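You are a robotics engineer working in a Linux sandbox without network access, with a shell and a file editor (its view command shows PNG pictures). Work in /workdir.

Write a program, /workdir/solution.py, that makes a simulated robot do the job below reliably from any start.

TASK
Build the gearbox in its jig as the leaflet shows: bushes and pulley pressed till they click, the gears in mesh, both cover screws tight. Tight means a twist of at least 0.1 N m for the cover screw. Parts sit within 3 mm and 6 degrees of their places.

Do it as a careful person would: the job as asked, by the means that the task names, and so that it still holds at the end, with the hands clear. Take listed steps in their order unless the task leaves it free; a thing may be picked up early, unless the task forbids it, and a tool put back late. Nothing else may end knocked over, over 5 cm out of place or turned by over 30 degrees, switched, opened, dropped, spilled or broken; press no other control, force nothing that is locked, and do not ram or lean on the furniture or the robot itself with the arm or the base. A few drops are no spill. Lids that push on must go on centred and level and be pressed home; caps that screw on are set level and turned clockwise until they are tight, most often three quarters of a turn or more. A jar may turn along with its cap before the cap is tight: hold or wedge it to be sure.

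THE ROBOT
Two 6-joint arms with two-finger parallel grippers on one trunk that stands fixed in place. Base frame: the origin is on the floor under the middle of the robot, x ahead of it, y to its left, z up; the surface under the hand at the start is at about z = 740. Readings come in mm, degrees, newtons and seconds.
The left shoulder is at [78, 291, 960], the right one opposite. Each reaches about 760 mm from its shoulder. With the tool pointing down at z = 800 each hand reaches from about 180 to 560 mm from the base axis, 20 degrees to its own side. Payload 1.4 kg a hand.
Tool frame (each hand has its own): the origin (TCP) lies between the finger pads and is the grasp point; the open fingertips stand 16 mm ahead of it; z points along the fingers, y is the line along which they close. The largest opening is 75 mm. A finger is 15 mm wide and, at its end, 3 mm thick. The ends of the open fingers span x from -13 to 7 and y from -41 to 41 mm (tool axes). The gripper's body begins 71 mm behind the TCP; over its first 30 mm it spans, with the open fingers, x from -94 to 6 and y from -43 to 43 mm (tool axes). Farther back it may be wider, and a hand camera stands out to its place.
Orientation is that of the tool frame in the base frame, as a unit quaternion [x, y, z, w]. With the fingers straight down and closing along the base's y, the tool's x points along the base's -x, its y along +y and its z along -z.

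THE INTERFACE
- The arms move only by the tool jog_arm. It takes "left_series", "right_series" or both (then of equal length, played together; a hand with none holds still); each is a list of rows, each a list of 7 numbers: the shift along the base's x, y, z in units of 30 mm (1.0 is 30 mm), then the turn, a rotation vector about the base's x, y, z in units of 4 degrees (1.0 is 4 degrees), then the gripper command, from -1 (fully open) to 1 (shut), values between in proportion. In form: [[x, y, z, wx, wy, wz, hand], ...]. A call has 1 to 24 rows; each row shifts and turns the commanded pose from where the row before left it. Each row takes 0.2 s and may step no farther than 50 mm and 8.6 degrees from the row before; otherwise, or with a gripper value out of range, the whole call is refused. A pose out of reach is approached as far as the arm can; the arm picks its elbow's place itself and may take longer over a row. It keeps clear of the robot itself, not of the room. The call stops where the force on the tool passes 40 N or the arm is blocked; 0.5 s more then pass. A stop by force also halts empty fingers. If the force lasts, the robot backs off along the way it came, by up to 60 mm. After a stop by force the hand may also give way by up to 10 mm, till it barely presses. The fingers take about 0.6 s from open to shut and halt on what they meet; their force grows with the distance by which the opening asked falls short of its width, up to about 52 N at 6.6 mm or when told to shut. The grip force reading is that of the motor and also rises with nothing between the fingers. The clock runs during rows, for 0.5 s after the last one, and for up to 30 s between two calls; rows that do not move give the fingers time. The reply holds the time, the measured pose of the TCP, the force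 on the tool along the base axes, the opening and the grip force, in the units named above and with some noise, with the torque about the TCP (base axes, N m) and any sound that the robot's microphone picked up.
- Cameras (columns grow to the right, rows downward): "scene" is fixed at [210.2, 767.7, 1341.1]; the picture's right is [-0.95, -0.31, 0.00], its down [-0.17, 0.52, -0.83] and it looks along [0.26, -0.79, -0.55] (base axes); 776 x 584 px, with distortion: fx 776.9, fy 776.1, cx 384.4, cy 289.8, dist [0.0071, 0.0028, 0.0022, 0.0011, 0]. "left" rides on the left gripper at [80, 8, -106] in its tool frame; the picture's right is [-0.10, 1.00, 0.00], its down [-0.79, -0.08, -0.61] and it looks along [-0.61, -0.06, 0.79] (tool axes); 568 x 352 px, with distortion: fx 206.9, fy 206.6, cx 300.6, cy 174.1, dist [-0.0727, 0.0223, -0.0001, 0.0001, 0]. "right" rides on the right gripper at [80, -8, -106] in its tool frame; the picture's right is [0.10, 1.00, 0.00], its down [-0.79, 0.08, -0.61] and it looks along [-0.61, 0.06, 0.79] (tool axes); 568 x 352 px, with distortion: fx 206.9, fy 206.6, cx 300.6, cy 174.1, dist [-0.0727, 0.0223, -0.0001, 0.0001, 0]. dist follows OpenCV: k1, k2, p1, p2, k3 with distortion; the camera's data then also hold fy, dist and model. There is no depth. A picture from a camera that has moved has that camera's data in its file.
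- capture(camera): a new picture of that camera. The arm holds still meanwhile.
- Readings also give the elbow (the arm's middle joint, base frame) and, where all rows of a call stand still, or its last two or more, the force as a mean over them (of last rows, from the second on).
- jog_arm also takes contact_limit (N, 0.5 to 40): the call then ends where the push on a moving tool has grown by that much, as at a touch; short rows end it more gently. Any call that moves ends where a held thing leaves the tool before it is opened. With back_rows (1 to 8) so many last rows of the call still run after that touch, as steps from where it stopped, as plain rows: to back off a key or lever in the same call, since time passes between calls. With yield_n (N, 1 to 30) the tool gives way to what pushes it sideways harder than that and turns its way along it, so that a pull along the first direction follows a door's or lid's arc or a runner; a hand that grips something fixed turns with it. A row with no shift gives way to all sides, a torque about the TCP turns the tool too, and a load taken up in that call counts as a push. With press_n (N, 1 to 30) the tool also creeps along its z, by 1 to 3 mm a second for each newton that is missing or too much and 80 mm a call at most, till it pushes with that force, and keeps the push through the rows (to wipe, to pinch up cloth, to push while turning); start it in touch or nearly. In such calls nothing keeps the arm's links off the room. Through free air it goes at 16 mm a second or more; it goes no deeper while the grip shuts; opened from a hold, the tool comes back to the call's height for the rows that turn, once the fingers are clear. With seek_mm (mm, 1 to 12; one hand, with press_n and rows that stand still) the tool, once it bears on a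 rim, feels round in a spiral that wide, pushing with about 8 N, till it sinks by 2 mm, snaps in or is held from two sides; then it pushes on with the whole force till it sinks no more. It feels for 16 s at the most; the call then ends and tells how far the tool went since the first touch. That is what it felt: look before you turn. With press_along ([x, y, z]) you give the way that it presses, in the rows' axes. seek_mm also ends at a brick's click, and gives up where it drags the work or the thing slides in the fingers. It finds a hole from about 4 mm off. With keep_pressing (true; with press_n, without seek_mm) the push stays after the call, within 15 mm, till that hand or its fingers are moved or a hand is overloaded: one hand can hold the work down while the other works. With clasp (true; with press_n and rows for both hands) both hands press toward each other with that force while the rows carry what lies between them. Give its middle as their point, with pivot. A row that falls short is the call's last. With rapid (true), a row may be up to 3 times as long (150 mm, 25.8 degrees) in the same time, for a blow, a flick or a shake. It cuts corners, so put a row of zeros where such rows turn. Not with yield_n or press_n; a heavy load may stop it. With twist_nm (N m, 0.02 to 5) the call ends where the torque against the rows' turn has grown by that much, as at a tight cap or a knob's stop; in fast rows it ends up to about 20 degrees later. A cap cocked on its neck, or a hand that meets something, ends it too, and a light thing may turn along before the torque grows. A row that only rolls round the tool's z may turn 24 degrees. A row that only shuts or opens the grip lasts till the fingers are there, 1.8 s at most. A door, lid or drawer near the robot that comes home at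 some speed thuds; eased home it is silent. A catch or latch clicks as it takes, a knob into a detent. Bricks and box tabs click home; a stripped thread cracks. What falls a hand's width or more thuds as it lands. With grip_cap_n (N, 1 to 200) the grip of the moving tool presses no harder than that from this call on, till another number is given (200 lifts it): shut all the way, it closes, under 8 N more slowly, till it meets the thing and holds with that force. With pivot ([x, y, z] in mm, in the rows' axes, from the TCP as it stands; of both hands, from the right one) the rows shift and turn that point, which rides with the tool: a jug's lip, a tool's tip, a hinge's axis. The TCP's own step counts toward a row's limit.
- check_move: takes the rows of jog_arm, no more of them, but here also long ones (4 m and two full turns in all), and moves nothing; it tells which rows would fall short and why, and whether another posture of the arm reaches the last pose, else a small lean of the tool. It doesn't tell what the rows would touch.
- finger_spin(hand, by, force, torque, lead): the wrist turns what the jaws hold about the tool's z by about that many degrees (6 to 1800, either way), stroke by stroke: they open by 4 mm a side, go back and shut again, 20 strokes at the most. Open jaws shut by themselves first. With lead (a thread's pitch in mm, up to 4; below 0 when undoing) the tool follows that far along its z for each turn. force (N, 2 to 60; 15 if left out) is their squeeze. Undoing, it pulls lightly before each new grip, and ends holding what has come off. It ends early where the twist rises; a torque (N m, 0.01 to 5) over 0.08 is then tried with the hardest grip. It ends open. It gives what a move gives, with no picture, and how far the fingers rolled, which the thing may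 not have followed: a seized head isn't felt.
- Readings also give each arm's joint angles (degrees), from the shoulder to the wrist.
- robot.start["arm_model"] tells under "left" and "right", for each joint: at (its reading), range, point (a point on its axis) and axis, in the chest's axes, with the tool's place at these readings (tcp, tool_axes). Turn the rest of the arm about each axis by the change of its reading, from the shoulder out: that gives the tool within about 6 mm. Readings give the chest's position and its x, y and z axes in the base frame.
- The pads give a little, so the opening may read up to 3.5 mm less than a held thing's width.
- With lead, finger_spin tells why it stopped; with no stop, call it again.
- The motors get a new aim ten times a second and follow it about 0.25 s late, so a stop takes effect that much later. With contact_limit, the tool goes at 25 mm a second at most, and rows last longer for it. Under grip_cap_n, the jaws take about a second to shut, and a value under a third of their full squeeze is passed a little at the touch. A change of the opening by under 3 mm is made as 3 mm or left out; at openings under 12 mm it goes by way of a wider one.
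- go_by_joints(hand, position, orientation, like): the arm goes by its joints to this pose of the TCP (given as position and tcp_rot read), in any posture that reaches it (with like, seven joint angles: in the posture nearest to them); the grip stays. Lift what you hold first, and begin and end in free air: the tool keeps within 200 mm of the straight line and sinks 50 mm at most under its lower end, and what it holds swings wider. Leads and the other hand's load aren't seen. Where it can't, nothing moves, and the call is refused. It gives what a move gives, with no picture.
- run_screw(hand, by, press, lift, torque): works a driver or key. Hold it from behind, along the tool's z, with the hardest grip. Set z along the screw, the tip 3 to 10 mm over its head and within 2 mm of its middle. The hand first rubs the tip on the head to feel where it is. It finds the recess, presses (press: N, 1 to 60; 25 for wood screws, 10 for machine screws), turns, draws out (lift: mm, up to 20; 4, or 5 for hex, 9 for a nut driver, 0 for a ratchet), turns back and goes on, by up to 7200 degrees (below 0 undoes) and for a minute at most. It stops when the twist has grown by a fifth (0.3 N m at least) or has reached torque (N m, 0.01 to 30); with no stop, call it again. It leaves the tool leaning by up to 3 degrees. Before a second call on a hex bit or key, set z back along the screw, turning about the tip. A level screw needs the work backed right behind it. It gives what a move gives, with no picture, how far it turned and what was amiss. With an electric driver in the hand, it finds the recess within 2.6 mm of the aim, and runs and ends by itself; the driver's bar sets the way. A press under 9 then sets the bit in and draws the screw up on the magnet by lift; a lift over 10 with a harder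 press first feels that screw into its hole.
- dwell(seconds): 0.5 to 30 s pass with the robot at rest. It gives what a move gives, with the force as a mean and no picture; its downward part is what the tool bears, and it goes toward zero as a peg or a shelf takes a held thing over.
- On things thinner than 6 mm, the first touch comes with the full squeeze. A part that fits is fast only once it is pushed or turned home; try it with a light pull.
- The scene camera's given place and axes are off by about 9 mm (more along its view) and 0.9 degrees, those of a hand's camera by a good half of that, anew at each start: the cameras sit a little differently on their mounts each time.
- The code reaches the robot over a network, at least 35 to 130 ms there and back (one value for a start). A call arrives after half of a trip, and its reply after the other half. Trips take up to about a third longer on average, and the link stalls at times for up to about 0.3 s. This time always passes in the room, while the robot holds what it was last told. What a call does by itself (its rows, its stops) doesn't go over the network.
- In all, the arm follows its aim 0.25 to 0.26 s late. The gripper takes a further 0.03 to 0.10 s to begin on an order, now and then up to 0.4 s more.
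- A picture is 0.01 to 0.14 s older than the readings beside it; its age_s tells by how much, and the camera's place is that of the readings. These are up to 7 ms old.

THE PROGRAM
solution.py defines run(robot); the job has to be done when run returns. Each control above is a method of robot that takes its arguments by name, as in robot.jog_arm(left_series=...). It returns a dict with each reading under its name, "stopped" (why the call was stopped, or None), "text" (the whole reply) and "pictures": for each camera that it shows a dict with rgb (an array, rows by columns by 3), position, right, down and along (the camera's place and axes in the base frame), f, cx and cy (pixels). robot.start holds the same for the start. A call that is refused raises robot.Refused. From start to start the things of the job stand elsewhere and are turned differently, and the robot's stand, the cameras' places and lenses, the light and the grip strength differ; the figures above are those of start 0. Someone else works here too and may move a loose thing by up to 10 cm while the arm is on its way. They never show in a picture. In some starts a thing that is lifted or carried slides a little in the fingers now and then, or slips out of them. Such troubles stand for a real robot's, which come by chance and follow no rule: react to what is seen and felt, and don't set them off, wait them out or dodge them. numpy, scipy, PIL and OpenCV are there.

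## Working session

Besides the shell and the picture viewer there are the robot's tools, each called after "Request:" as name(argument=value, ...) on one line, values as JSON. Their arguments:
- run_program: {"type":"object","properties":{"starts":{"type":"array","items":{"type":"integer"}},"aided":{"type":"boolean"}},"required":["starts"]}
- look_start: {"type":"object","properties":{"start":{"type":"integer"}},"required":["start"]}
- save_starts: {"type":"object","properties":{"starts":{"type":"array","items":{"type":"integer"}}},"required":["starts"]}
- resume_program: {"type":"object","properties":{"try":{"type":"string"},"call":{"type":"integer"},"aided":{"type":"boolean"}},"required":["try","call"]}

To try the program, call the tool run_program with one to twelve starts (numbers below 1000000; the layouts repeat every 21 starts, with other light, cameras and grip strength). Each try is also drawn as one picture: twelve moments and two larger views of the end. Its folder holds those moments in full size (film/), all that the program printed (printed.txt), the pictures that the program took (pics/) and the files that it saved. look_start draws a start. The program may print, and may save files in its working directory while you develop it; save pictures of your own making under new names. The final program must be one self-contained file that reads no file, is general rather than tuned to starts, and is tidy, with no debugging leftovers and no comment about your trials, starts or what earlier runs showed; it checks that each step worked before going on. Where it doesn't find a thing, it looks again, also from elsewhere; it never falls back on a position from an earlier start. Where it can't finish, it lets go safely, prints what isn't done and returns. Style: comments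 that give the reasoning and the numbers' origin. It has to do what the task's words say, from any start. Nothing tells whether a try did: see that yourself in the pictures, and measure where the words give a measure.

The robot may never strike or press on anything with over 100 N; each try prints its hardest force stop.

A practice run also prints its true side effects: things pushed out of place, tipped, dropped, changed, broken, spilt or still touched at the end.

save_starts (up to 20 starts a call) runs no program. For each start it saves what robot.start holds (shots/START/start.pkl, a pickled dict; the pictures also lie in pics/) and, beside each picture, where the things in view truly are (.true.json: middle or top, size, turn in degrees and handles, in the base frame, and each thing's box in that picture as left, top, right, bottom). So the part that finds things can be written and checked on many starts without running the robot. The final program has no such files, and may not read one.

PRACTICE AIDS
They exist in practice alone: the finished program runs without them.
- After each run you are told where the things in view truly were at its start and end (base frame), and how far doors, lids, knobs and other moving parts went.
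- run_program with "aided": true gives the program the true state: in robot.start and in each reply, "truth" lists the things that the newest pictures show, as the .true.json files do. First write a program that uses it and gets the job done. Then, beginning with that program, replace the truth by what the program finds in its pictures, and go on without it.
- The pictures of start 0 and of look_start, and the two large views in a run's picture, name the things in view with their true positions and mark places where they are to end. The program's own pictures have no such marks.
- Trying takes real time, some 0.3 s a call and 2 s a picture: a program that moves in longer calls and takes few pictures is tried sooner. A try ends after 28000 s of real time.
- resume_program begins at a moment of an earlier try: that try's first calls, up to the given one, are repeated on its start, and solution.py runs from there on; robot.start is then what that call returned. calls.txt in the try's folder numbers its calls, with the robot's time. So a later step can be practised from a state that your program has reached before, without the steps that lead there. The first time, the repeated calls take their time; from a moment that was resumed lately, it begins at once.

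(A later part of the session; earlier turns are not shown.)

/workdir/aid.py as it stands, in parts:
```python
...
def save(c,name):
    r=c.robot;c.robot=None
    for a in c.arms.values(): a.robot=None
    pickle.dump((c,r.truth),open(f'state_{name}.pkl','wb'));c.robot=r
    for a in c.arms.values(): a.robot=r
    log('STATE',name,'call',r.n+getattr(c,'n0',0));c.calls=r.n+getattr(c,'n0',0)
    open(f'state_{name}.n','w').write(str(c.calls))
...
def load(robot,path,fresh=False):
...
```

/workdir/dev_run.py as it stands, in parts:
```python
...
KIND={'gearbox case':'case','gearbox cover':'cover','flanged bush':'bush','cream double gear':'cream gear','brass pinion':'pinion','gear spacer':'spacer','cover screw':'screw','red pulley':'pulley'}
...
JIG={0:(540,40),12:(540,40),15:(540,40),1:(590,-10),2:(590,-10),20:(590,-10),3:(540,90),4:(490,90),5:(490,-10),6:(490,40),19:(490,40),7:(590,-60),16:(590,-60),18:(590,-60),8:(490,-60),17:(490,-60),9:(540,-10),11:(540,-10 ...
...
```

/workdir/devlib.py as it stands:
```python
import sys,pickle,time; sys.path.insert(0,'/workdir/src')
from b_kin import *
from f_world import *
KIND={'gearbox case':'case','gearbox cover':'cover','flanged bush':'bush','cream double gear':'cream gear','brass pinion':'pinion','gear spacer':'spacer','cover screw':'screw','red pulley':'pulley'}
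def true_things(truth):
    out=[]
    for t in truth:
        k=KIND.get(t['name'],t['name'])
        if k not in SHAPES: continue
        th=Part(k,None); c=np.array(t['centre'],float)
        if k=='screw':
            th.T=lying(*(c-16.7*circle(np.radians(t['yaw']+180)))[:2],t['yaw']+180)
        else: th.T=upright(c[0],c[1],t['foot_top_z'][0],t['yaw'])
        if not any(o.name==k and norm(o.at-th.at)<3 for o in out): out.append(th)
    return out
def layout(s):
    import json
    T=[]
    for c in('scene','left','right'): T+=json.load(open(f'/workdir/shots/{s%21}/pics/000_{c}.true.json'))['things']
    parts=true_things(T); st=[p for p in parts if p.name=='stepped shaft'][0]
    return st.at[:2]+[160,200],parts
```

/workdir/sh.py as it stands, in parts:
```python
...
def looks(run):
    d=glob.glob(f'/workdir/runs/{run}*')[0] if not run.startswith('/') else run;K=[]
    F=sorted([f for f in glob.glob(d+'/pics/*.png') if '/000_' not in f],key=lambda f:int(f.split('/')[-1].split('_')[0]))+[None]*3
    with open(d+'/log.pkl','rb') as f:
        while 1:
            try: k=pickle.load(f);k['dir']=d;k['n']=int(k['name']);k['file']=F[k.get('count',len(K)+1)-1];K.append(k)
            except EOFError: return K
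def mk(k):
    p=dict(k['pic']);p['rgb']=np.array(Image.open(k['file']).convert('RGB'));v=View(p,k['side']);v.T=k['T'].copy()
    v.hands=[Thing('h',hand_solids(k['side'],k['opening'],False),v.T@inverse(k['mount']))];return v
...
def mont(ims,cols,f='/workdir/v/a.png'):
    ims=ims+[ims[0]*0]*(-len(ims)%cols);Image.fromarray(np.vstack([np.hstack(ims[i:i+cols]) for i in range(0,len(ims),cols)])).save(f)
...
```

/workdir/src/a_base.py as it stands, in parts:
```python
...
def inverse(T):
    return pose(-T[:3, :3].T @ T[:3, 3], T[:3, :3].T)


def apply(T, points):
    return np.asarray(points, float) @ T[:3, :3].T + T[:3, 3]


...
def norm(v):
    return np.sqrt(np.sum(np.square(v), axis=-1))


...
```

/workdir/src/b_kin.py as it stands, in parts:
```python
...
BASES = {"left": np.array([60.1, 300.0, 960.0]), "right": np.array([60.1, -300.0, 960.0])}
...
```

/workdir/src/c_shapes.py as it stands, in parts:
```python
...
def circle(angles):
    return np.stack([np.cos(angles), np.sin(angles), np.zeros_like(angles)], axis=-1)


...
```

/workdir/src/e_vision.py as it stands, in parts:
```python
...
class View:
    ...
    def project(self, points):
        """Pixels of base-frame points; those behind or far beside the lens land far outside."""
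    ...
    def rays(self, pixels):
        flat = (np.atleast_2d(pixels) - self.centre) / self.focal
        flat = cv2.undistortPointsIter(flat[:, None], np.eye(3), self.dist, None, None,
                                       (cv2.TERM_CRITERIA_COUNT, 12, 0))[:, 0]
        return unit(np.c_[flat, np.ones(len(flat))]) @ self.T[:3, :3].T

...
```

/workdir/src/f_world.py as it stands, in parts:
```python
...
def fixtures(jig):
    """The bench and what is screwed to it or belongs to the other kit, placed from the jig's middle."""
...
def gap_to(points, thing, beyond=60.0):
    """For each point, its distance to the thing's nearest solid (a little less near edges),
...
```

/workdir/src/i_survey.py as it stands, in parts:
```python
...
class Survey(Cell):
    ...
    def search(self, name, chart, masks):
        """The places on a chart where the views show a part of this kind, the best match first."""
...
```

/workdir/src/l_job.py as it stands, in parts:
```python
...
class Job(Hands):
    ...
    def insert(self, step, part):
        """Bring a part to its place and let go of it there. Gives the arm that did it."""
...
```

Request:
run_program(starts=[4,5,6,8], aided=true)

```text
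start 4: the program ran to its end; ended at 951 s after 479 calls; force stops 0; side effects: none; picture: runs/030_start4/film.png
truly, at the start (base frame, mm): gearbox case middle [349.0, 323.0, 753.0], turned -7.0 degrees; stepped shaft middle [330.0, -110.0, 774.0], turned -90.0 degrees; short shaft middle [365.0, -110.0, 767.0], turned -90.0 degrees; black shaft middle [400.0, -110.0, 777.0], turned -90.0 degrees; brass pinion middle [410.0, -45.0, 753.0], turned -76.0 degrees; cream double gear middle [429.0, 230.0, 753.0], turned -41.0 degrees; gear spacer middle [413.0, 9.0, 744.0], turned -131.0 degrees; blue gear middle [324.0, 84.0, 748.0], turned -123.0 degrees; gearbox cover middle [574.0, 335.0, 751.0], turned -13.0 degrees; flanged bush middle [291.0, 162.0, 747.0], turned -3.0 degrees; flanged bush middle [340.0, -51.0, 747.0], turned -129.0 degrees; flanged bush middle [480.0, -65.0, 747.0], turned -28.0 degrees; cover screw middle [352.0, 8.0, 744.0], turned 158.0 degrees; cover screw middle [400.0, 63.0, 744.0], turned -174.0 degrees; red pulley middle [338.0, 191.0, 747.0], turned -63.0 degrees; slide table middle [326.0, -440.0, 761.0], turned -90.0 degrees
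truly, at the end (base frame, mm): gearbox case middle [490.0, 90.0, 763.0], turned -90.0 degrees; stepped shaft middle [330.0, -110.0, 774.0], turned -90.0 degrees; short shaft middle [365.0, -110.0, 767.0], turned -90.0 degrees; black shaft middle [400.0, -110.0, 777.0], turned -90.0 degrees; brass pinion middle [410.0, -45.0, 753.0], turned -76.0 degrees; cream double gear middle [429.0, 230.0, 753.0], turned -41.0 degrees; gear spacer middle [413.0, 9.0, 744.0], turned -131.0 degrees; blue gear middle [324.0, 84.0, 748.0], turned -123.0 degrees; gearbox cover middle [490.0, 89.0, 788.0], turned -90.0 degrees; flanged bush middle [291.0, 162.0, 747.0], turned -3.0 degrees; flanged bush middle [340.0, -51.0, 747.0], turned -129.0 degrees; flanged bush middle [480.0, -65.0, 747.0], turned -28.0 degrees; cover screw middle [352.0, 8.0, 744.0], turned 158.0 degrees; cover screw middle [490.0, 155.0, 786.0], turned -117.0 degrees; red pulley middle [338.0, 191.0, 747.0], turned -63.0 degrees; guide column middle [335.0, -290.0, 794.0], turned -90.0 degrees
The gearbox is built.

start 5: the program ran to its end; ended at 813 s after 473 calls; force stops 0; side effects: none; picture: runs/030_start5/film.png
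truly, at the start (base frame, mm): gearbox case middle [299.0, 173.0, 753.0], turned -99.0 degrees; stepped shaft middle [330.0, -210.0, 774.0], turned -90.0 degrees; short shaft middle [365.0, -210.0, 767.0], turned -90.0 degrees; black shaft middle [400.0, -210.0, 777.0], turned -90.0 degrees; brass pinion middle [411.0, -154.0, 753.0], turned -152.0 degrees; cream double gear middle [325.0, -18.0, 753.0], turned -36.0 degrees; gear spacer middle [300.0, 55.0, 744.0], turned -13.0 degrees; blue gear middle [570.0, 63.0, 748.0], turned -134.0 degrees; gearbox cover middle [499.0, 211.0, 751.0], turned -11.0 degrees; flanged bush middle [357.0, -121.0, 747.0], turned 122.0 degrees; flanged bush middle [366.0, 234.0, 747.0], turned -150.0 degrees; flanged bush middle [539.0, -267.0, 747.0], turned 53.0 degrees; cover screw middle [490.0, -157.0, 744.0], turned 147.0 degrees; cover screw middle [290.0, -124.0, 744.0], turned -165.0 degrees; red pulley middle [568.0, -49.0, 747.0], turned -54.0 degrees; blue hex key middle [426.0, -322.0, 797.0], turned -90.0 degrees
truly, at the end (base frame, mm): gearbox case middle [490.0, -10.0, 763.0], turned -90.0 degrees; stepped shaft middle [330.0, -210.0, 774.0], turned -90.0 degrees; short shaft middle [365.0, -210.0, 767.0], turned -90.0 degrees; black shaft middle [400.0, -210.0, 777.0], turned -90.0 degrees; brass pinion middle [411.0, -154.0, 753.0], turned -152.0 degrees; cream double gear middle [325.0, -18.0, 753.0], turned -36.0 degrees; gear spacer middle [300.0, 55.0, 744.0], turned -13.0 degrees; blue gear middle [570.0, 63.0, 748.0], turned -134.0 degrees; gearbox cover middle [484.0, -11.0, 788.0], turned -96.0 degrees; flanged bush middle [357.0, -121.0, 747.0], turned 122.0 degrees; flanged bush middle [366.0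, 234.0, 747.0], turned -150.0 degrees; flanged bush middle [539.0, -267.0, 747.0], turned 53.0 degrees; cover screw middle [490.0, 55.0, 786.0], turned -16.0 degrees; cover screw middle [290.0, -124.0, 744.0], turned -165.0 degrees; red pulley middle [568.0, -49.0, 747.0], turned -54.0 degrees; long socket screw middle [334.0, -322.0, 806.0], turned -90.0 degrees
The gearbox is built.

start 6: the program ran to its end; ended at 992 s after 593 calls; force stops 0; side effects: none; picture: runs/030_start6/film.png
truly, at the start (base frame, mm): gearbox case middle [342.0, 228.0, 753.0], turned -92.0 degrees; stepped shaft middle [330.0, -160.0, 774.0], turned -90.0 degrees; short shaft middle [365.0, -160.0, 767.0], turned -90.0 degrees; black shaft middle [400.0, -160.0, 777.0], turned -90.0 degrees; brass pinion middle [307.0, -102.0, 753.0], turned -22.0 degrees; cream double gear middle [359.0, 41.0, 753.0], turned 25.0 degrees; gear spacer middle [595.0, -30.0, 744.0], turned 67.0 degrees; blue gear middle [310.0, -211.0, 748.0], turned 26.0 degrees; gearbox cover middle [428.0, 265.0, 751.0], turned -88.0 degrees; flanged bush middle [284.0, 319.0, 747.0], turned -161.0 degrees; flanged bush middle [293.0, 42.0, 747.0], turned -99.0 degrees; flanged bush middle [569.0, 91.0, 747.0], turned 134.0 degrees; cover screw middle [406.0, 155.0, 744.0], turned 92.0 degrees; cover screw middle [446.0, -90.0, 744.0], turned 135.0 degrees; red pulley middle [526.0, 198.0, 747.0], turned -62.0 degrees; long socket screw middle [334.0, -272.0, 806.0], turned -90.0 degrees
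truly, at the end (base frame, mm): gearbox case middle [490.0, 40.0, 763.0], turned -90.0 degrees; stepped shaft middle [330.0, -160.0, 774.0], turned -90.0 degrees; short shaft middle [365.0, -160.0, 767.0], turned -90.0 degrees; black shaft middle [400.0, -160.0, 777.0], turned -90.0 degrees; brass pinion middle [307.0, -102.0, 753.0], turned -22.0 degrees; cream double gear middle [359.0, 41.0, 753.0], turned 25.0 degrees; gear spacer middle [595.0, -30.0, 744.0], turned 67.0 degrees; blue gear middle [310.0, -211.0, 748.0], turned 26.0 degrees; gearbox cover middle [500.0, 50.0, 787.0], turned -98.0 degrees; flanged bush middle [284.0, 319.0, 747.0], turned -161.0 degrees; flanged bush middle [293.0, 42.0, 747.0], turned -99.0 degrees; flanged bush middle [569.0, 91.0, 747.0], turned 134.0 degrees; cover screw middle [510.0, 114.0, 786.0], turned 125.0 degrees; cover screw middle [446.0, -90.0, 744.0], turned 135.0 degrees; red pulley middle [526.0, 198.0, 747.0], turned -62.0 degrees; guide column middle [335.0, -340.0, 794.0], turned -90.0 degrees
The gearbox is built.

start 8: the program ran to its end; ended at 794 s after 471 calls; force stops 0; side effects: none; picture: runs/030_start8/film.png
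truly, at the start (base frame, mm): gearbox case middle [339.0, 89.0, 753.0], turned -78.0 degrees; stepped shaft middle [330.0, -260.0, 774.0], turned -90.0 degrees; short shaft middle [365.0, -260.0, 767.0], turned -90.0 degrees; black shaft middle [400.0, -260.0, 777.0], turned -90.0 degrees; brass pinion middle [478.0, -212.0, 753.0], turned 94.0 degrees; cream double gear middle [339.0, -84.0, 753.0], turned 8.0 degrees; gear spacer middle [389.0, -129.0, 744.0], turned 1.0 degrees; blue gear middle [564.0, -4.0, 748.0], turned -79.0 degrees; gearbox cover middle [434.0, 143.0, 751.0], turned -92.0 degrees; flanged bush middle [413.0, -196.0, 747.0], turned 174.0 degrees; flanged bush middle [357.0, -185.0, 747.0], turned 146.0 degrees; flanged bush middle [565.0, 89.0, 747.0], turned 23.0 degrees; cover screw middle [348.0, -315.0, 744.0], turned 127.0 degrees; cover screw middle [314.0, -220.0, 744.0], turned 143.0 degrees; red pulley middle [503.0, 97.0, 747.0], turned 104.0 degrees; long socket screw middle [334.0, -372.0, 806.0], turned -90.0 degrees
truly, at the end (base frame, mm): gearbox case middle [490.0, -60.0, 763.0], turned -90.0 degrees; stepped shaft middle [330.0, -260.0, 774.0], turned -90.0 degrees; short shaft middle [365.0, -260.0, 767.0], turned -90.0 degrees; black shaft middle [400.0, -260.0, 777.0], turned -90.0 degrees; brass pinion middle [478.0, -212.0, 753.0], turned 94.0 degrees; cream double gear middle [339.0, -84.0, 753.0], turned 8.0 degrees; gear spacer middle [389.0, -129.0, 744.0], turned 1.0 degrees; blue gear middle [564.0, -4.0, 748.0], turned -79.0 degrees; gearbox cover middle [490.0, -60.0, 788.0], turned -89.0 degrees; flanged bush middle [413.0, -196.0, 747.0], turned 174.0 degrees; flanged bush middle [357.0, -185.0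, 747.0], turned 146.0 degrees; flanged bush middle [565.0, 89.0, 747.0], turned 23.0 degrees; cover screw middle [348.0, -315.0, 744.0], turned 127.0 degrees; cover screw middle [490.0, 5.0, 786.0], turned -6.0 degrees; red pulley middle [503.0, 97.0, 747.0], turned 104.0 degrees; long socket screw middle [334.0, -372.0, 806.0], turned -90.0 degrees
The gearbox is built.
```

```bash
cd /workdir; cat > scr.py <<'E'
import sys,re
for r in sys.argv[1:]:
  print('==',r);prev=None
  for l in open(f'runs/{r}/log.txt'):
    if l.startswith('measure screw'):
        m=re.search(r'true \[(.*?)\] tilt \d+ yaw (\S+)',l)
        if prev: print(prev,'=> z',m[1].split()[2],'yaw',m[2]);prev=None
    elif l.startswith('stroke '):
        m=re.search(r'proud (\S+)',l)
        if float(m[1])<0.7: prev=re.sub(r'\[.*?\] ?','',l.strip())[7:].replace('done ','').replace('proud ','').replace('grip ','g')
    elif l.startswith('SPIN'): prev=l[:600].strip()
E
python3 scr.py 030_start4 030_start5 030_start8
```

```text
== 030_start4
12 10 0 9.5 9.5 164 0.2 g30.0 0.30/-0.01 -> 0.97/0.04 1.04/0.01 1.04/0.03 1.04/0.01  => z 786. yaw -104.0
13 10 0 9.5 9.5 165 -0.2 g30.5 0.41/-0.00 -> 0.72/0.08 0.91/0.04 0.91/0.03 0.91/0.06  => z 786. yaw -103.0
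14 10 0 9.5 9.5 165 -0.7 g29.6 0.26/-0.02 -> 0.89/0.12 0.95/0.03 0.95/0.02 0.95/0.01  => z 786. yaw -104.0
15 10 0 9.5 9.7 165 -1.1 g28.6 0.41/-0.00 -> 0.78/0.10 0.82/-0.01 0.82/0.03 0.82/0.04  => z 786. yaw -104.0
16 20 0 9.2 9.5 165 -1.6 g33.6 0.43/0.05 -> 0.78/0.09 0.75/0.01 0.75/0.02 0.75/0.01  => z 786. yaw -105.0
17 20 0 9.5 9.2 165 -2.0 g29.4 0.38/0.02 -> 0.60/0.04 0.60/-0.03 0.60/-0.01 0.60/-0.02  => z 786. yaw -106.0
18 35 0 9.2 9.2 165 -2.5 g35.9 0.51/-0.00 -> 0.61/0.07 0.74/-0.00 0.74/0.05 0.74/0.01  => z 786. yaw -107.0
19 35 0 9.5 9.2 165 -3.0 g32.4 0.56/0.06 -> 0.68/0.05 0.70/0.03 0.70/0.04 0.70/0.03  => z 786. yaw -107.0
20 60 0 9.2 9.2 164 -3.4 g53.9 0.58/0.03 -> 1.47/0.22 1.41/0.06 1.41/0.05 1.41/0.01  => z 786. yaw -114.0
21 60 0 9.2 9.2 164 -3.9 g54.4 0.23/0.02 -> 1.12/0.22 1.31/0.08 1.31/0.08 1.31/0.08  => z 786. yaw -115.0
22 60 0 9.2 9.2 164 -4.3 g54.4 0.35/0.06 -> 1.29/0.16 1.44/0.05 1.44/0.08 1.44/0.09  => z 786. yaw -115.0
23 60 slow 9.2 8.9 24 -4.4 g53.4 0.05/0.04 -> 0.67/0.07 0.86/0.06 0.86/-0.00 0.86/0.04  => z 786. yaw -115.0
24 60 slow 9.2 8.9 24 -4.5 g54.3 0.16/-0.01 -> 0.60/0.04 0.60/0.07 0.60/0.03 0.60/0.04  => z 786. yaw -116.0
25 60 fast 9.2 8.9 157 -4.9 g54.3 0.19/-0.02 -> 1.06/0.17 1.06/0.07 1.06/0.03 1.06/0.06  => z 786. yaw -116.0
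26 60 fast 9.2 8.9 157 -5.3 g54.0 0.02/0.01 -> 0.96/0.13 0.90/0.06 0.88/0.04 0.88/0.06  => z 786. yaw -116.0
27 60 dip 9.2 8.9 74 -5.5 g54.2 0.22/-0.01 -> 1.11/0.12 1.14/0.10 1.14/0.10 1.14/0.10  => z 786. yaw -116.0
28 60 dip 9.2 8.9 75 -5.7 g54.3 0.33/-0.01 -> 1.01/0.19 1.03/0.10 1.03/0.08 1.03/0.11  => z 786. yaw -117.0
SPIN 0.1 ['time_s: 872.1', 'fingers rolled: 40.0', 'strokes: 2', 'stopped: the twist at the wrist rose to the torque asked for'] => z 786. yaw -117.0
SPIN 0.2 ['time_s: 898.2', 'fingers rolled: 90.0', 'strokes: 2'] => z 786. yaw -117.0
SPIN 0.3 ['time_s: 930.3', 'fingers rolled: 90.0', 'strokes: 2'] => z 786. yaw -117.0
== 030_start5
13 10 0 9.7 9.2 150 0.4 g29.1 -0.03/0.01 -> 0.33/0.10 0.40/0.04 0.40/0.07 0.40/0.07  => z 786. yaw -3.0
14 10 0 9.5 9.5 150 -0.1 g26.9 0.05/-0.02 -> 0.44/0.08 0.48/0.00 0.48/0.03 0.48/0.06  => z 786. yaw -3.0
15 10 0 9.5 9.5 150 -0.5 g27.3 -0.17/-0.03 -> 0.37/0.16 0.37/0.04 0.37/0.01 0.37/0.01  => z 786. yaw -4.0
16 10 0 9.5 9.2 150 -0.9 g29.3 -0.02/0.01 -> 0.16/0.05 0.32/0.03 0.32/0.00 0.32/0.02  => z 786. yaw -4.0
17 20 0 9.5 9.2 149 -1.3 g31.7 0.11/0.04 -> 0.65/0.08 0.76/0.04 0.76/0.04 0.76/0.04  => z 786. yaw -4.0
18 20 0 9.5 9.2 150 -1.7 g31.6 0.10/0.03 -> 0.44/0.11 0.44/0.03 0.44/0.04 0.44/0.04  => z 786. yaw -5.0
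19 35 0 9.5 9.2 150 -2.1 g33.2 0.26/0.05 -> 0.59/0.08 0.61/0.01 0.61/0.06 0.61/-0.01  => z 786. yaw -5.0
20 35 0 9.2 9.2 150 -2.5 g34.3 -0.17/0.04 -> 0.53/0.09 0.47/0.01 0.47/0.01 0.47/0.05  => z 786. yaw -5.0
21 60 0 9.2 9.2 149 -3.0 g53.3 -0.08/0.05 -> 1.08/0.12 0.91/0.06 0.91/0.06 0.91/0.13  => z 786. yaw -11.0
22 60 0 9.2 9.2 150 -3.4 g53.5 0.15/0.07 -> 0.89/0.13 0.89/0.04 0.89/0.05 0.89/0.06  => z 786. yaw -12.0
23 60 0 9.0 9.2 149 -3.8 g52.6 -0.02/0.09 -> 0.53/0.18 0.39/0.01 0.39/0.02 0.39/-0.00  => z 786. yaw -13.0
24 60 slow 9.0 9.0 25 -3.9 g52.8 -0.01/0.05 -> -0.38/-0.09 -0.38/-0.01 -0.38/-0.01 -0.38/-0.01  => z 786. yaw -14.0
25 60 slow 9.0 9.0 24 -3.9 g53.1 -0.31/0.04 -> 0.15/-0.02 0.15/0.01 0.15/-0.01 0.15/0.01  => z 786. yaw -15.0
26 60 fast 9.0 9.0 135 -4.3 g52.3 0.03/-0.01 -> 0.43/0.13 0.62/0.06 0.62/0.12 0.62/0.11  => z 786. yaw -15.0
27 60 fast 9.0 9.0 135 -4.7 g53.1 -0.10/0.01 -> 0.72/0.15 0.51/0.08 0.51/0.11 0.51/0.08  => z 786. yaw -15.0
28 60 dip 9.0 9.2 67 -4.9 g52.9 -0.09/-0.00 -> 0.93/0.15 0.92/0.04 0.92/0.08 0.92/0.08  => z 786. yaw -16.0
29 60 dip 9.0 9.2 66 -5.0 g52.8 -0.45/0.07 -> 1.04/0.13 1.04/0.12 1.04/0.05 1.04/0.10  => z 786. yaw -16.0
== 030_start8
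14 10 0 9.9 9.9 135 0.6 g11.2 -0.03/-0.02 -> 0.45/0.11 0.43/0.03 0.43/0.07 0.43/0.03  => z 786. yaw 19.0
15 10 0 9.1 9.1 135 0.2 g28.9 0.34/-0.02 -> 0.29/0.03 0.22/0.03 0.22/-0.00 0.20/-0.02  => z 786. yaw 10.0
16 10 0 9.9 9.9 135 -0.2 g6.7 0.42/-0.01 -> 0.65/0.10 0.47/-0.00 0.47/-0.00 0.47/0.01  => z 786. yaw 10.0
17 10 0 9.5 9.5 134 -0.5 g11.8 0.14/0.01 -> 0.69/0.03 0.49/-0.02 0.49/-0.02 0.56/-0.02  => z 786. yaw 10.0
18 10 0 9.1 9.1 135 -0.9 g31.5 0.27/0.00 -> 0.48/-0.05 0.59/0.03 0.59/-0.04 0.59/-0.01  => z 786. yaw 9.0
19 20 0 9.5 9.5 135 -1.3 g17.7 0.25/-0.02 -> 0.76/0.02 0.94/-0.02 0.94/-0.02 0.94/-0.00  => z 786. yaw 9.0
20 20 0 9.5 9.5 135 -1.7 g16.0 0.42/-0.00 -> 0.69/0.03 0.73/0.03 0.73/0.04 0.73/0.04  => z 786. yaw 8.0
21 35 0 9.1 9.1 135 -2.0 g29.7 0.36/-0.02 -> 0.89/0.07 0.52/0.00 0.52/0.00 0.52/-0.04  => z 786. yaw 8.0
22 35 0 9.1 9.1 135 -2.4 g34.7 0.13/-0.02 -> 0.93/0.04 0.62/0.03 0.62/-0.06 0.62/-0.02  => z 786. yaw 7.0
23 60 0 9.1 9.1 134 -2.8 g59.4 0.49/0.01 -> 1.40/0.15 1.40/0.07 1.40/0.05 1.40/0.06  => z 786. yaw -3.0
24 60 0 9.1 9.1 134 -3.2 g59.6 0.40/-0.01 -> 1.82/0.12 1.82/0.08 1.82/0.10 1.74/0.09  => z 786. yaw -4.0
25 60 0 9.1 9.1 134 -3.5 g58.8 0.38/-0.03 -> 1.75/0.16 1.75/0.13 1.75/0.12 1.75/0.10  => z 786. yaw -4.0
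26 60 slow 9.1 9.1 23 -3.6 g59.0 0.47/-0.02 -> 2.08/0.16 2.08/0.14 1.99/0.11 1.99/0.13  => z 786. yaw -5.0
27 60 slow 9.1 9.1 23 -3.7 g59.1 0.60/-0.05 -> 1.73/0.18 1.73/0.14 1.65/0.17 1.65/0.15  => z 786. yaw -6.0
28 60 fast 9.1 9.1 134 -4.0 g59.2 0.25/-0.04 -> 1.58/0.20 1.52/0.07 1.52/0.12 1.52/0.08  => z 786. yaw -6.0
29 60 fast 9.1 9.1 134 -4.4 g58.9 0.44/-0.02 -> 1.37/0.18 1.44/0.11 1.44/0.06 1.44/0.12  => z 786. yaw -6.0
30 60 dip 9.1 9.1 60 -4.6 g58.8 0.51/-0.02 -> 0.26/-0.06 0.38/-0.01 0.38/-0.10 0.38/-0.09  => z 786. yaw -6.0
31 60 dip 9.1 8.7 60 -4.7 g59.1 0.57/0.00 -> 0.70/0.01 0.71/0.01 0.71/-0.03 0.71/-0.05  => z 786. yaw -6.0
```

```bash
cd /workdir
cat pl3.py | head -40; python3 - <<'E'
import json,glob
print(json.dumps(json.load(open(glob.glob('shots/2/pics/*scene*.true.json')[0])))[:700])
E
```

```text
"""planner feasibility over layouts with true part places"""
import sys,time;sys.path.insert(0,'/workdir/src')
from dev_run import *
from devlib import layout
from kin0 import load
class R:
    def __init__(s,n): s.start=load(n);s.truth=None
def cell(n):
    c=Dev(R(n));jig,c.parts=layout(n);c.fixtures=fixtures(jig);return c
def pit(T):
    yaw=heading(np.cross(T[:3,1],UP));return round(np.degrees(np.arctan2(T[:3,2]@circle(np.radians(yaw)),-T[2,2])))
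if __name__=='__main__':
  for n in map(int,sys.argv[1:]):
    c=cell(n);out=[];t=time.process_time()
    def carry(p,a,b): out.append('EARLY %s %s%d'%(p.name,a.arm.side[0],pit(a.T)));p.T=b.part_T
    c.carry=carry;c.set_down=lambda b:0;c.tell=lambda *a:out.append('noearly %s'%a[1]) if a[0]=='early' and not a[3] else 0
    c.fetch_early()
    for st in LEAFLET:
        ps=c.loose(st.name)
        if not ps: out.append(st.name+' MISSING');continue
        p=min(ps,key=lambda p:norm(p.at-st.goal(c.jig)[:3,3]));o=st.name[:3];t1=time.process_time()
        try:
            for k in range(3):
                a,b,fin=Planner(c,p).first_leg(*c.release(st))
                o+=' %s%d%s:%.0f'%(a.arm.side[0].upper(),pit(a.T),'L'*(a.grip.width==33.4),a.cost+b.cost+a.grip.cost)
                if fin: break
                p.T=b.part_T
        except Failed: o+=' NONE@%d,%d'%tuple(p.at[:2])
        t1=time.process_time()-t1;p.T=st.goal(c.jig);c.built[st]=p
        if st.name=='screw':
            try: a,pt,y=c.strokes(p);o+=' [%s%d/%d]'%(a.side[0],pt,y[0]-y[-1])
            except Failed: o+=' NOSTROKE'
        out.append(o+('(%ds)'%t1 if t1>8 else ''))
    print(n,c.jig[:2],'|'.join(out),'%.0fs'%(time.process_time()-t),flush=True)
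{"time_s": 0.0, "things": [{"name": "gearbox case", "centre": [448.0, 194.0, 753.0], "size": [144.0, 59.0, 26.0], "yaw": -90.0, "tilt": 0, "foot_top_z": [740.0, 766.0], "box": [324, 193, 375, 274]}, {"name": "stepped shaft", "centre": [430.0, -210.0, 774.0], "size": [8.0, 8.0, 60.0], "yaw": -90.0, "tilt": 0, "foot_top_z": [744.0, 804.0], "box": [385, 451, 393, 479]}, {"name": "short shaft", "centre": [465.0, -210.0, 767.0], "size": [8.0, 8.0, 46.0], "yaw": -90.0, "tilt": 0, "foot_top_z": [744.0, 790.0], "box": [417, 451, 425, 473]}, {"name": "black shaft", "centre": [500.0, -210.0, 777.0], "size": [8.0, 8.0, 66.0], "yaw": -90.0, "tilt": 0, "foot_top_z": [744.0, 810.0], "box": [448, 435, 458,
```

```bash
cd /workdir; cat devlib.py | head -50; cat kin0.py | head -12; cat > lay.py <<'E'
import sys;sys.path.insert(0,'/workdir/src')
from dev_run import *
from devlib import layout
A=[]
for n in range(21):
    jig,parts=layout(n);fx=fixtures(jig)
    L=[p for p in parts if p.name not in RACK]
    for p in L:
        c=p.centre;sk=apply(p.T,p.skin)
        g=min(gap_to(sk,o,200).min() for o in L if o is not p)
        A.append((n,p.name,*(c[:2]-jig),*c[:2],g,*[gap_to(sk,fx[k],200).min() for k in ('jig','rack','holder','other kit')],min(norm((c-b)[:2]) for b in BASES.values())))
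    if len(L)!=12: print(n,len(L))
for nm in ('case','cover','bush','screw','pulley','spacer','pinion','blue gear','cream gear'):
    B=np.array([a[2:] for a in A if a[1]==nm]);print('%-10s'%nm,B.min(0).round(),B.max(0).round()[[0,1,2,3,-1]])
im=np.full((660,440,3),255,np.uint8)
for a in A: cv2.circle(im,(int(a[2]+260),int(330-a[3])),3,(255,0,0) if a[1] in('case','cover') else (0,150,0) if a[1]=='screw' else (0,0,255),-1)
for t in fixtures((0,0)).values():
    for s in t.solids: cv2.polylines(im,[cv2.convexHull((s.corners[:,:2]*[1,-1]+[260,330]).astype(np.int32))],True,(0,0,0))
from PIL import Image;Image.fromarray(im).save('v/a.png')
E
python3 lay.py
```

```text
import sys,pickle,time; sys.path.insert(0,'/workdir/src')
from b_kin import *
from f_world import *
KIND={'gearbox case':'case','gearbox cover':'cover','flanged bush':'bush','cream double gear':'cream gear','brass pinion':'pinion','gear spacer':'spacer','cover screw':'screw','red pulley':'pulley'}
def true_things(truth):
    out=[]
    for t in truth:
        k=KIND.get(t['name'],t['name'])
        if k not in SHAPES: continue
        th=Part(k,None); c=np.array(t['centre'],float)
        if k=='screw':
            th.T=lying(*(c-16.7*circle(np.radians(t['yaw']+180)))[:2],t['yaw']+180)
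        else: th.T=upright(c[0],c[1],t['foot_top_z'][0],t['yaw'])
        if not any(o.name==k and norm(o.at-th.at)<3 for o in out): out.append(th)
    return out
def layout(s):
    import json
    T=[]
    for c in('scene','left','right'): T+=json.load(open(f'/workdir/shots/{s%21}/pics/000_{c}.true.json'))['things']
    parts=true_things(T); st=[p for p in parts if p.name=='stepped shaft'][0]
    return st.at[:2]+[160,200],parts
import pickle,numpy as np,json
from scipy.spatial.transform import Rotation as Rot
def load(s): return pickle.load(open(f'/workdir/shots/{s}/start.pkl','rb'))
class Arm:
    def __init__(s,start,side):
        m=start['arm_model'][side]; keep=[0,1,3,4,5,6]
        c=np.array(start['chest position'])
        s.at=np.array(m['at'])[keep]; s.rng=np.array(m['range'])[keep]
        s.pt=np.array(m['point'])[keep]+c; s.ax=np.array(m['axis'])[keep]; s.ax/=np.linalg.norm(s.ax,axis=1)[:,None]
        s.tcp=np.array(m['tcp'])+c; s.R=Rot.from_matrix(np.array(m['tool_axes']).T).as_matrix()
    def fk(s,q):
        R=np.eye(3);t=np.zeros(3);P=[];A=[]
case       [-202.  117.  299.   49.   17.   28.  200.  174.  200.  271.] [-110.  233.  468.  323.  472.]
cover      [-82. 193. 408.  92.  15.  22. 200. 200. 200. 370.] [ 95. 253. 685. 335. 648.]
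bush       [-220. -277.  284. -387.   13.   15.   15.   29.   -2.  225.] [132. 279. 709. 319. 685.]
screw      [-234. -289.  283. -358.   17.    1.    9.    5.    3.  263.] [121. 115. 661. 158. 660.]
pulley     [-207. -141.  333. -184.   25.   14.   26.   25.  119.  299.] [127. 240. 700. 277. 662.]
spacer     [-214. -266.  300. -326.   25.    0.   22.    2.   21.  285.] [105. 157. 631. 123. 618.]
pinion     [-199. -251.  307. -308.   28.   22.   15.   38.   33.  314.] [121. 259. 711. 278. 696.]
blue gear  [-202. -276.  310. -313.   31.    3.   10.   23.   -7.  265.] [ 97. 206. 687.  96. 665.]
cream gear [-212. -104.  325. -181.   22.   21.   55.   47.  148.  305.] [ 95. 150. 635. 230. 644.]
```

View /workdir/v/a.png

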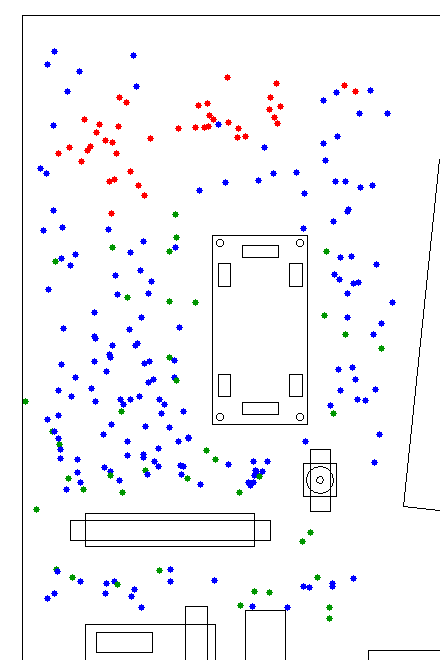

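```bash
cd /workdir; cat > t_ok.py <<'E'
from sh import *
def wire(k,names,s=2.3,crop=None):
    v=mk(k);im=cv2.resize((255*(v.rgb/255.)**.7).astype(np.uint8),None,fx=s,fy=s,interpolation=cv2.INTER_CUBIC)
    fx=fixtures(k['jig'][:2])
    for n in names:
        for so in fx[n].solids:
            for a,b,*_ in so.edges:
                p=v.project(apply(fx[n].T,np.linspace(a,b,12)))
                if (np.abs(p)<900).all(): cv2.polylines(im,[np.rint((p+.5)*s).astype(np.int32)],False,(255,255,0),1,16)
    return im
if __name__=='__main__':
  out=[]
  for r in ('028_start8','028_start14','028_start3','028_start5'):
    for k in looks(r)[:30]:
        v=mk(k);P=k['jig']+[-40,-310,30];p=v.project(P)[0]
        if 120<p[0]<450 and 60<p[1]<230: out.append((norm(v.eye-P),r,k['n'],k))
  out.sort(key=lambda o:o[0]);print([(round(o[0]),o[1],o[2]) for o in out[:8]])
  mont([wire(o[3],['other kit'])[:620] for o in out[:2]],1)
E
python3 t_ok.py
```

```text
[(305, '028_start8', 45), (311, '028_start14', 45), (389, '028_start5', 34), (394, '028_start8', 32), (414, '028_start14', 30), (414, '028_start8', 30), (419, '028_start5', 30), (427, '028_start14', 28)]
```

View /workdir/v/a.png

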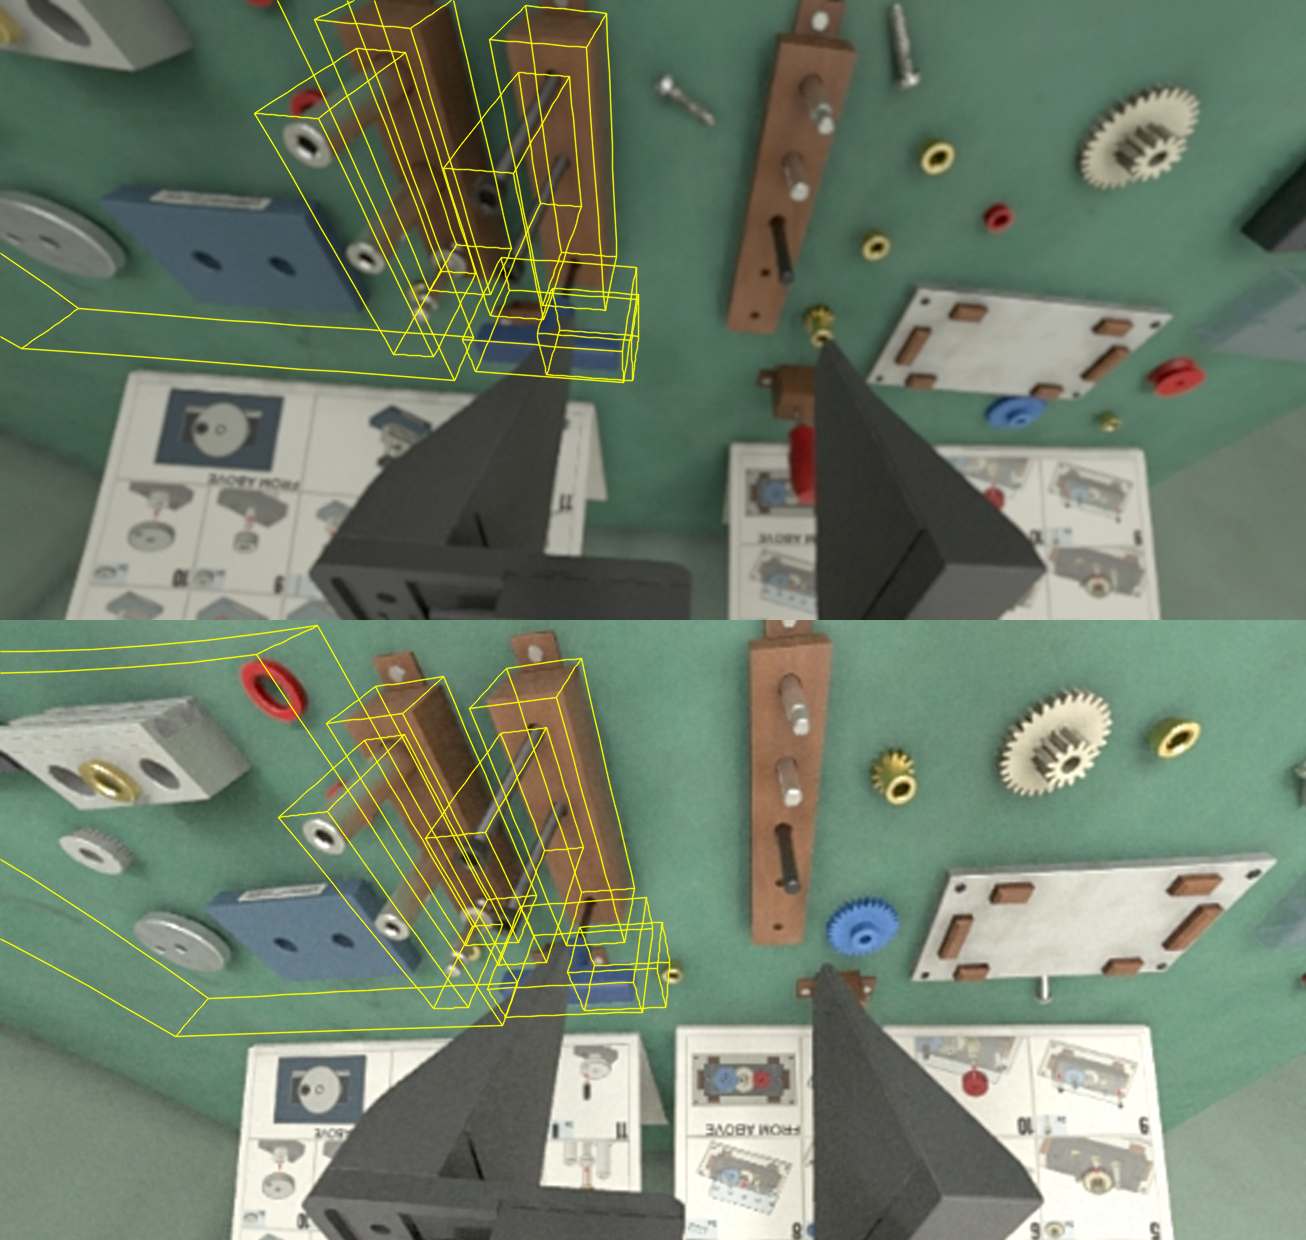

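```bash
cd /workdir; cat > t_ok2.py <<'E'
from t_ok import *
out=[]
for r in sorted(glob.glob('/workdir/runs/02[78]*')+glob.glob('/workdir/runs/030*')):
    try: K=looks(r)
    except Exception: continue
    for k in K:
        T=k['T'];P=k['jig']+[5,-310,15];l=apply(inverse(T),P);p=l[:2]/l[2]*207+[300,174]
        if l[2]>0 and 40<p[0]<530 and 30<p[1]<260 and (p[1]<140 or abs(p[0]-300)>130): out.append((norm(l),r[-11:],k['n'],k,p))
out.sort(key=lambda o:o[0]);print([(round(o[0]),o[1],o[2]) for o in out[:8]])
ims=[]
for o in out[:4]:
    im=wire(o[3],['other kit'],5);c=(mk(o[3]).project(o[3]['jig']+[5,-310,15])[0]*5).astype(int)
    im=cv2.copyMakeBorder(im,300,300,330,330,0);ims.append(im[c[1]+80:c[1]+520,c[0]:c[0]+660])
mont(ims,2)
E
python3 t_ok2.py
```

```text
[(116, '/027_start0', 341), (121, '/027_start0', 337), (125, '/027_start0', 343), (128, '/027_start0', 335), (141, '/028_start1', 381), (144, '/028_start1', 378), (150, '/028_start1', 383), (151, '/028_start1', 376)]
```

View /workdir/v/a.png

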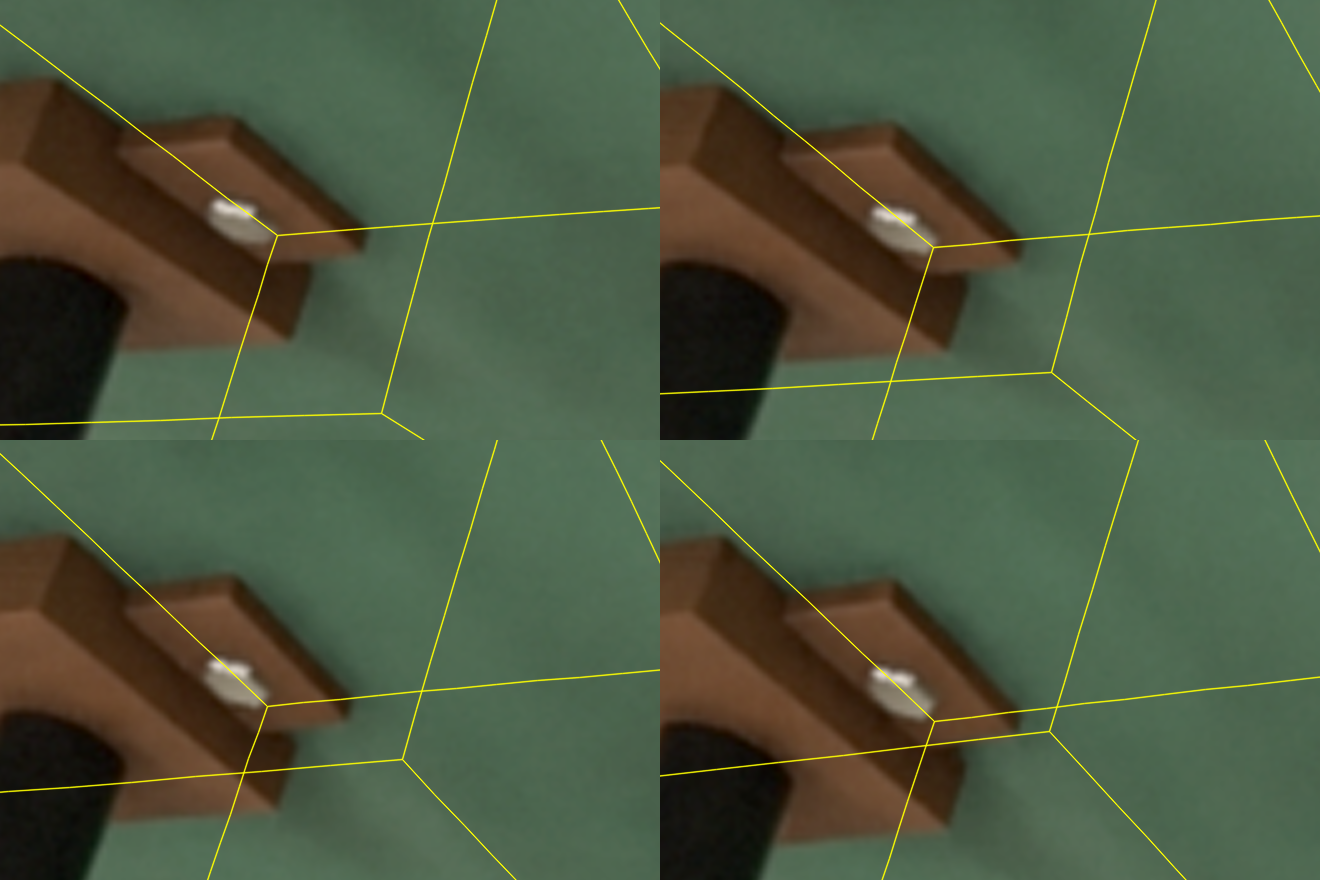

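```bash
cd /workdir; cat > t_ok3.py <<'E'
from t_ok import *
K=looks('027_start0');k=[k for k in K if k['n']==341][0];v=mk(k);c=(v.project(k['jig']+[5,-310,15])[0]*5).astype(int)
def pt(x,y,z):
    r=v.rays((np.array([x+c[0]-330,y+c[1]-220])/5-.5))[0];return (v.eye+r*(740+z-v.eye[2])/r[2]-k['jig']).round(1)
print(pt(232,117,0),pt(367,232,0),pt(52,77,0),pt(313,268,0))
for z in (4,8,12,14): print(z,pt(228,140,z),pt(20,160,z),pt(292,340,z),pt(128,305,z))
K2=looks('028_start1');k2=[k for k in K2 if k['n']==383][0]
im=np.array(Image.open('runs/028_start14/pics/000_scene.png').convert('RGB')) if 0 else None
mont([wire(k,['other kit'],2.2)[:560],wire(k2,['other kit'],2.2)[:560]],1)
E
python3 t_ok3.py
```

```text
[   6.1 -327.8    0. ] [  25.7 -327.7    0. ] [  -1.2 -341.8    0. ] [  31.9 -340.9    0. ]
4 [   5.  -325.7    4. ] [   4.9 -351.9    4. ] [  42.1 -352.2    4. ] [  31.6 -368.5    4. ]
8 [   0.8 -320.1    8. ] [   0.8 -344.8    8. ] [  35.7 -345.     8. ] [  25.9 -360.3    8. ]
12 [  -3.3 -314.5   12. ] [  -3.3 -337.6   12. ] [  29.3 -337.8   12. ] [  20.1 -352.1   12. ]
14 [  -5.4 -311.8   14. ] [  -5.4 -334.    14. ] [  26.1 -334.3   14. ] [  17.2 -348.    14. ]Traceback (most recent call last):
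  File "/workdir/t_ok3.py", line 7, in <module>
    K2=looks('028_start1');k2=[k for k in K2 if k['n']==383][0]
                              ~~~~~~~~~~~~~~~~~~~~~~~~~~~~~~^^^
IndexError: list index out of range
```

View /workdir/v/a.png

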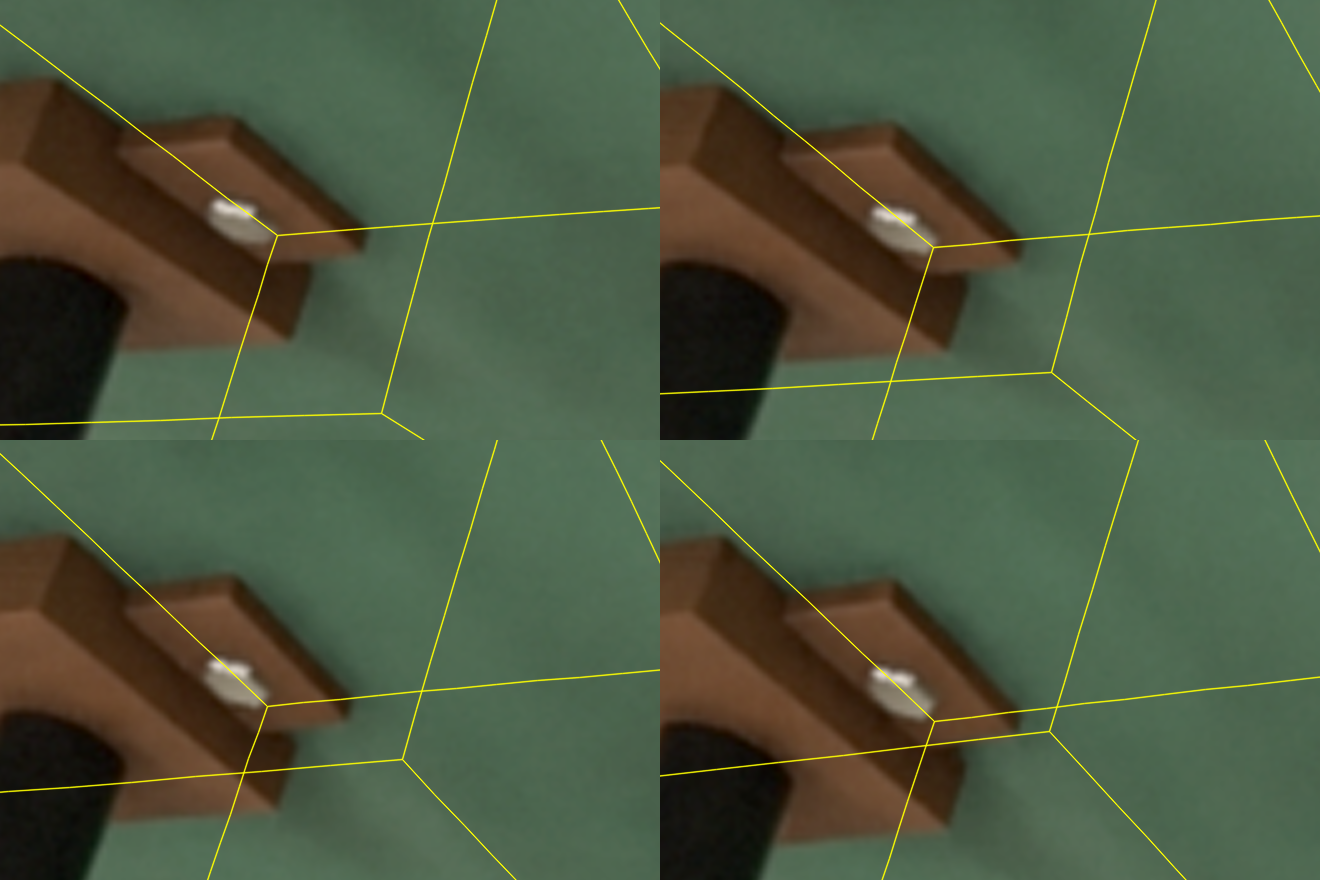

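```bash
cd /workdir; cat > lay2.py <<'E'
import json,pickle,glob,collections,numpy as np
from dev_run import JIG,KIND,SHAPES
from sh import looks
D=collections.defaultdict(list)
def add(n,T):
    for t in T or []:
        if KIND.get(t['name'],t['name']) not in SHAPES: D[t['name']].append((*(np.array(t['centre'][:2])-JIG[n%21]),t['centre'][2]-740,*t['size'],t['yaw']))
for n in range(40):
    for f in glob.glob(f'shots/{n}/pics/*.true.json'): add(n,json.load(open(f))['things'])
for r in glob.glob('/workdir/runs/028*')+glob.glob('/workdir/runs/030*'):
    for k in looks(r)[:40]: add(int(r.split('start')[1]),k['truth'])
for k,v in D.items():
    v=np.array(v);print('%-22s'%k,len(v),v[:,:3].min(0),v[:,:3].max(0),v[0,3:6],np.unique(v[:,6])[:3], len(np.unique(v[:,:2],axis=0)))
E
python3 lay2.py
```

```text
Traceback (most recent call last):
  File "/workdir/lay2.py", line 11, in <module>
    for k in looks(r)[:40]: add(int(r.split('start')[1]),k['truth'])
             ~~~~~^^^
  File "/workdir/sh.py", line 8, in looks
    with open(d+'/log.pkl','rb') as f:
         ~~~~^^^^^^^^^^^^^^^^^^^
FileNotFoundError: [Errno 2] No such file or directory: '/workdir/runs/028_start4/log.pkl'
```

```bash
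cd /workdir; sed -i "s#^for r in glob.glob('/workdir/runs/028\*')+glob.glob('/workdir/runs/030\*'):#for r in [f[:-8] for f in glob.glob('/workdir/runs/0[23][08]*/log.pkl') if '020' not in f]:#" lay2.py; python3 lay2.py
```

```text
long socket screw      174 [-156. -312.   66.] [-124. -312.   66.] [ 10.  10. 124.] [-90.] 2
guide column           57 [-155. -380.   54.] [-110. -380.   54.] [ 14.  13. 100.] [-90.] 2
slide table            12 [-164. -530.   21.] [-164. -530.   21.] [76. 34. 42.] [-90.] 1
blue hex key           8 [ -64. -312.   57.] [ -64. -312.   57.] [ 68.  16. 106.] [-90.] 1
red cross screwdriver  287 [  59. -150.   57.] [  59. -150.   57.] [ 27.  27. 106.] [-90.] 1
leaflet                19 [224. -73. 133.] [258.  38. 133.] [420. 193. 265.] [-91. -89. -88.] 5
```

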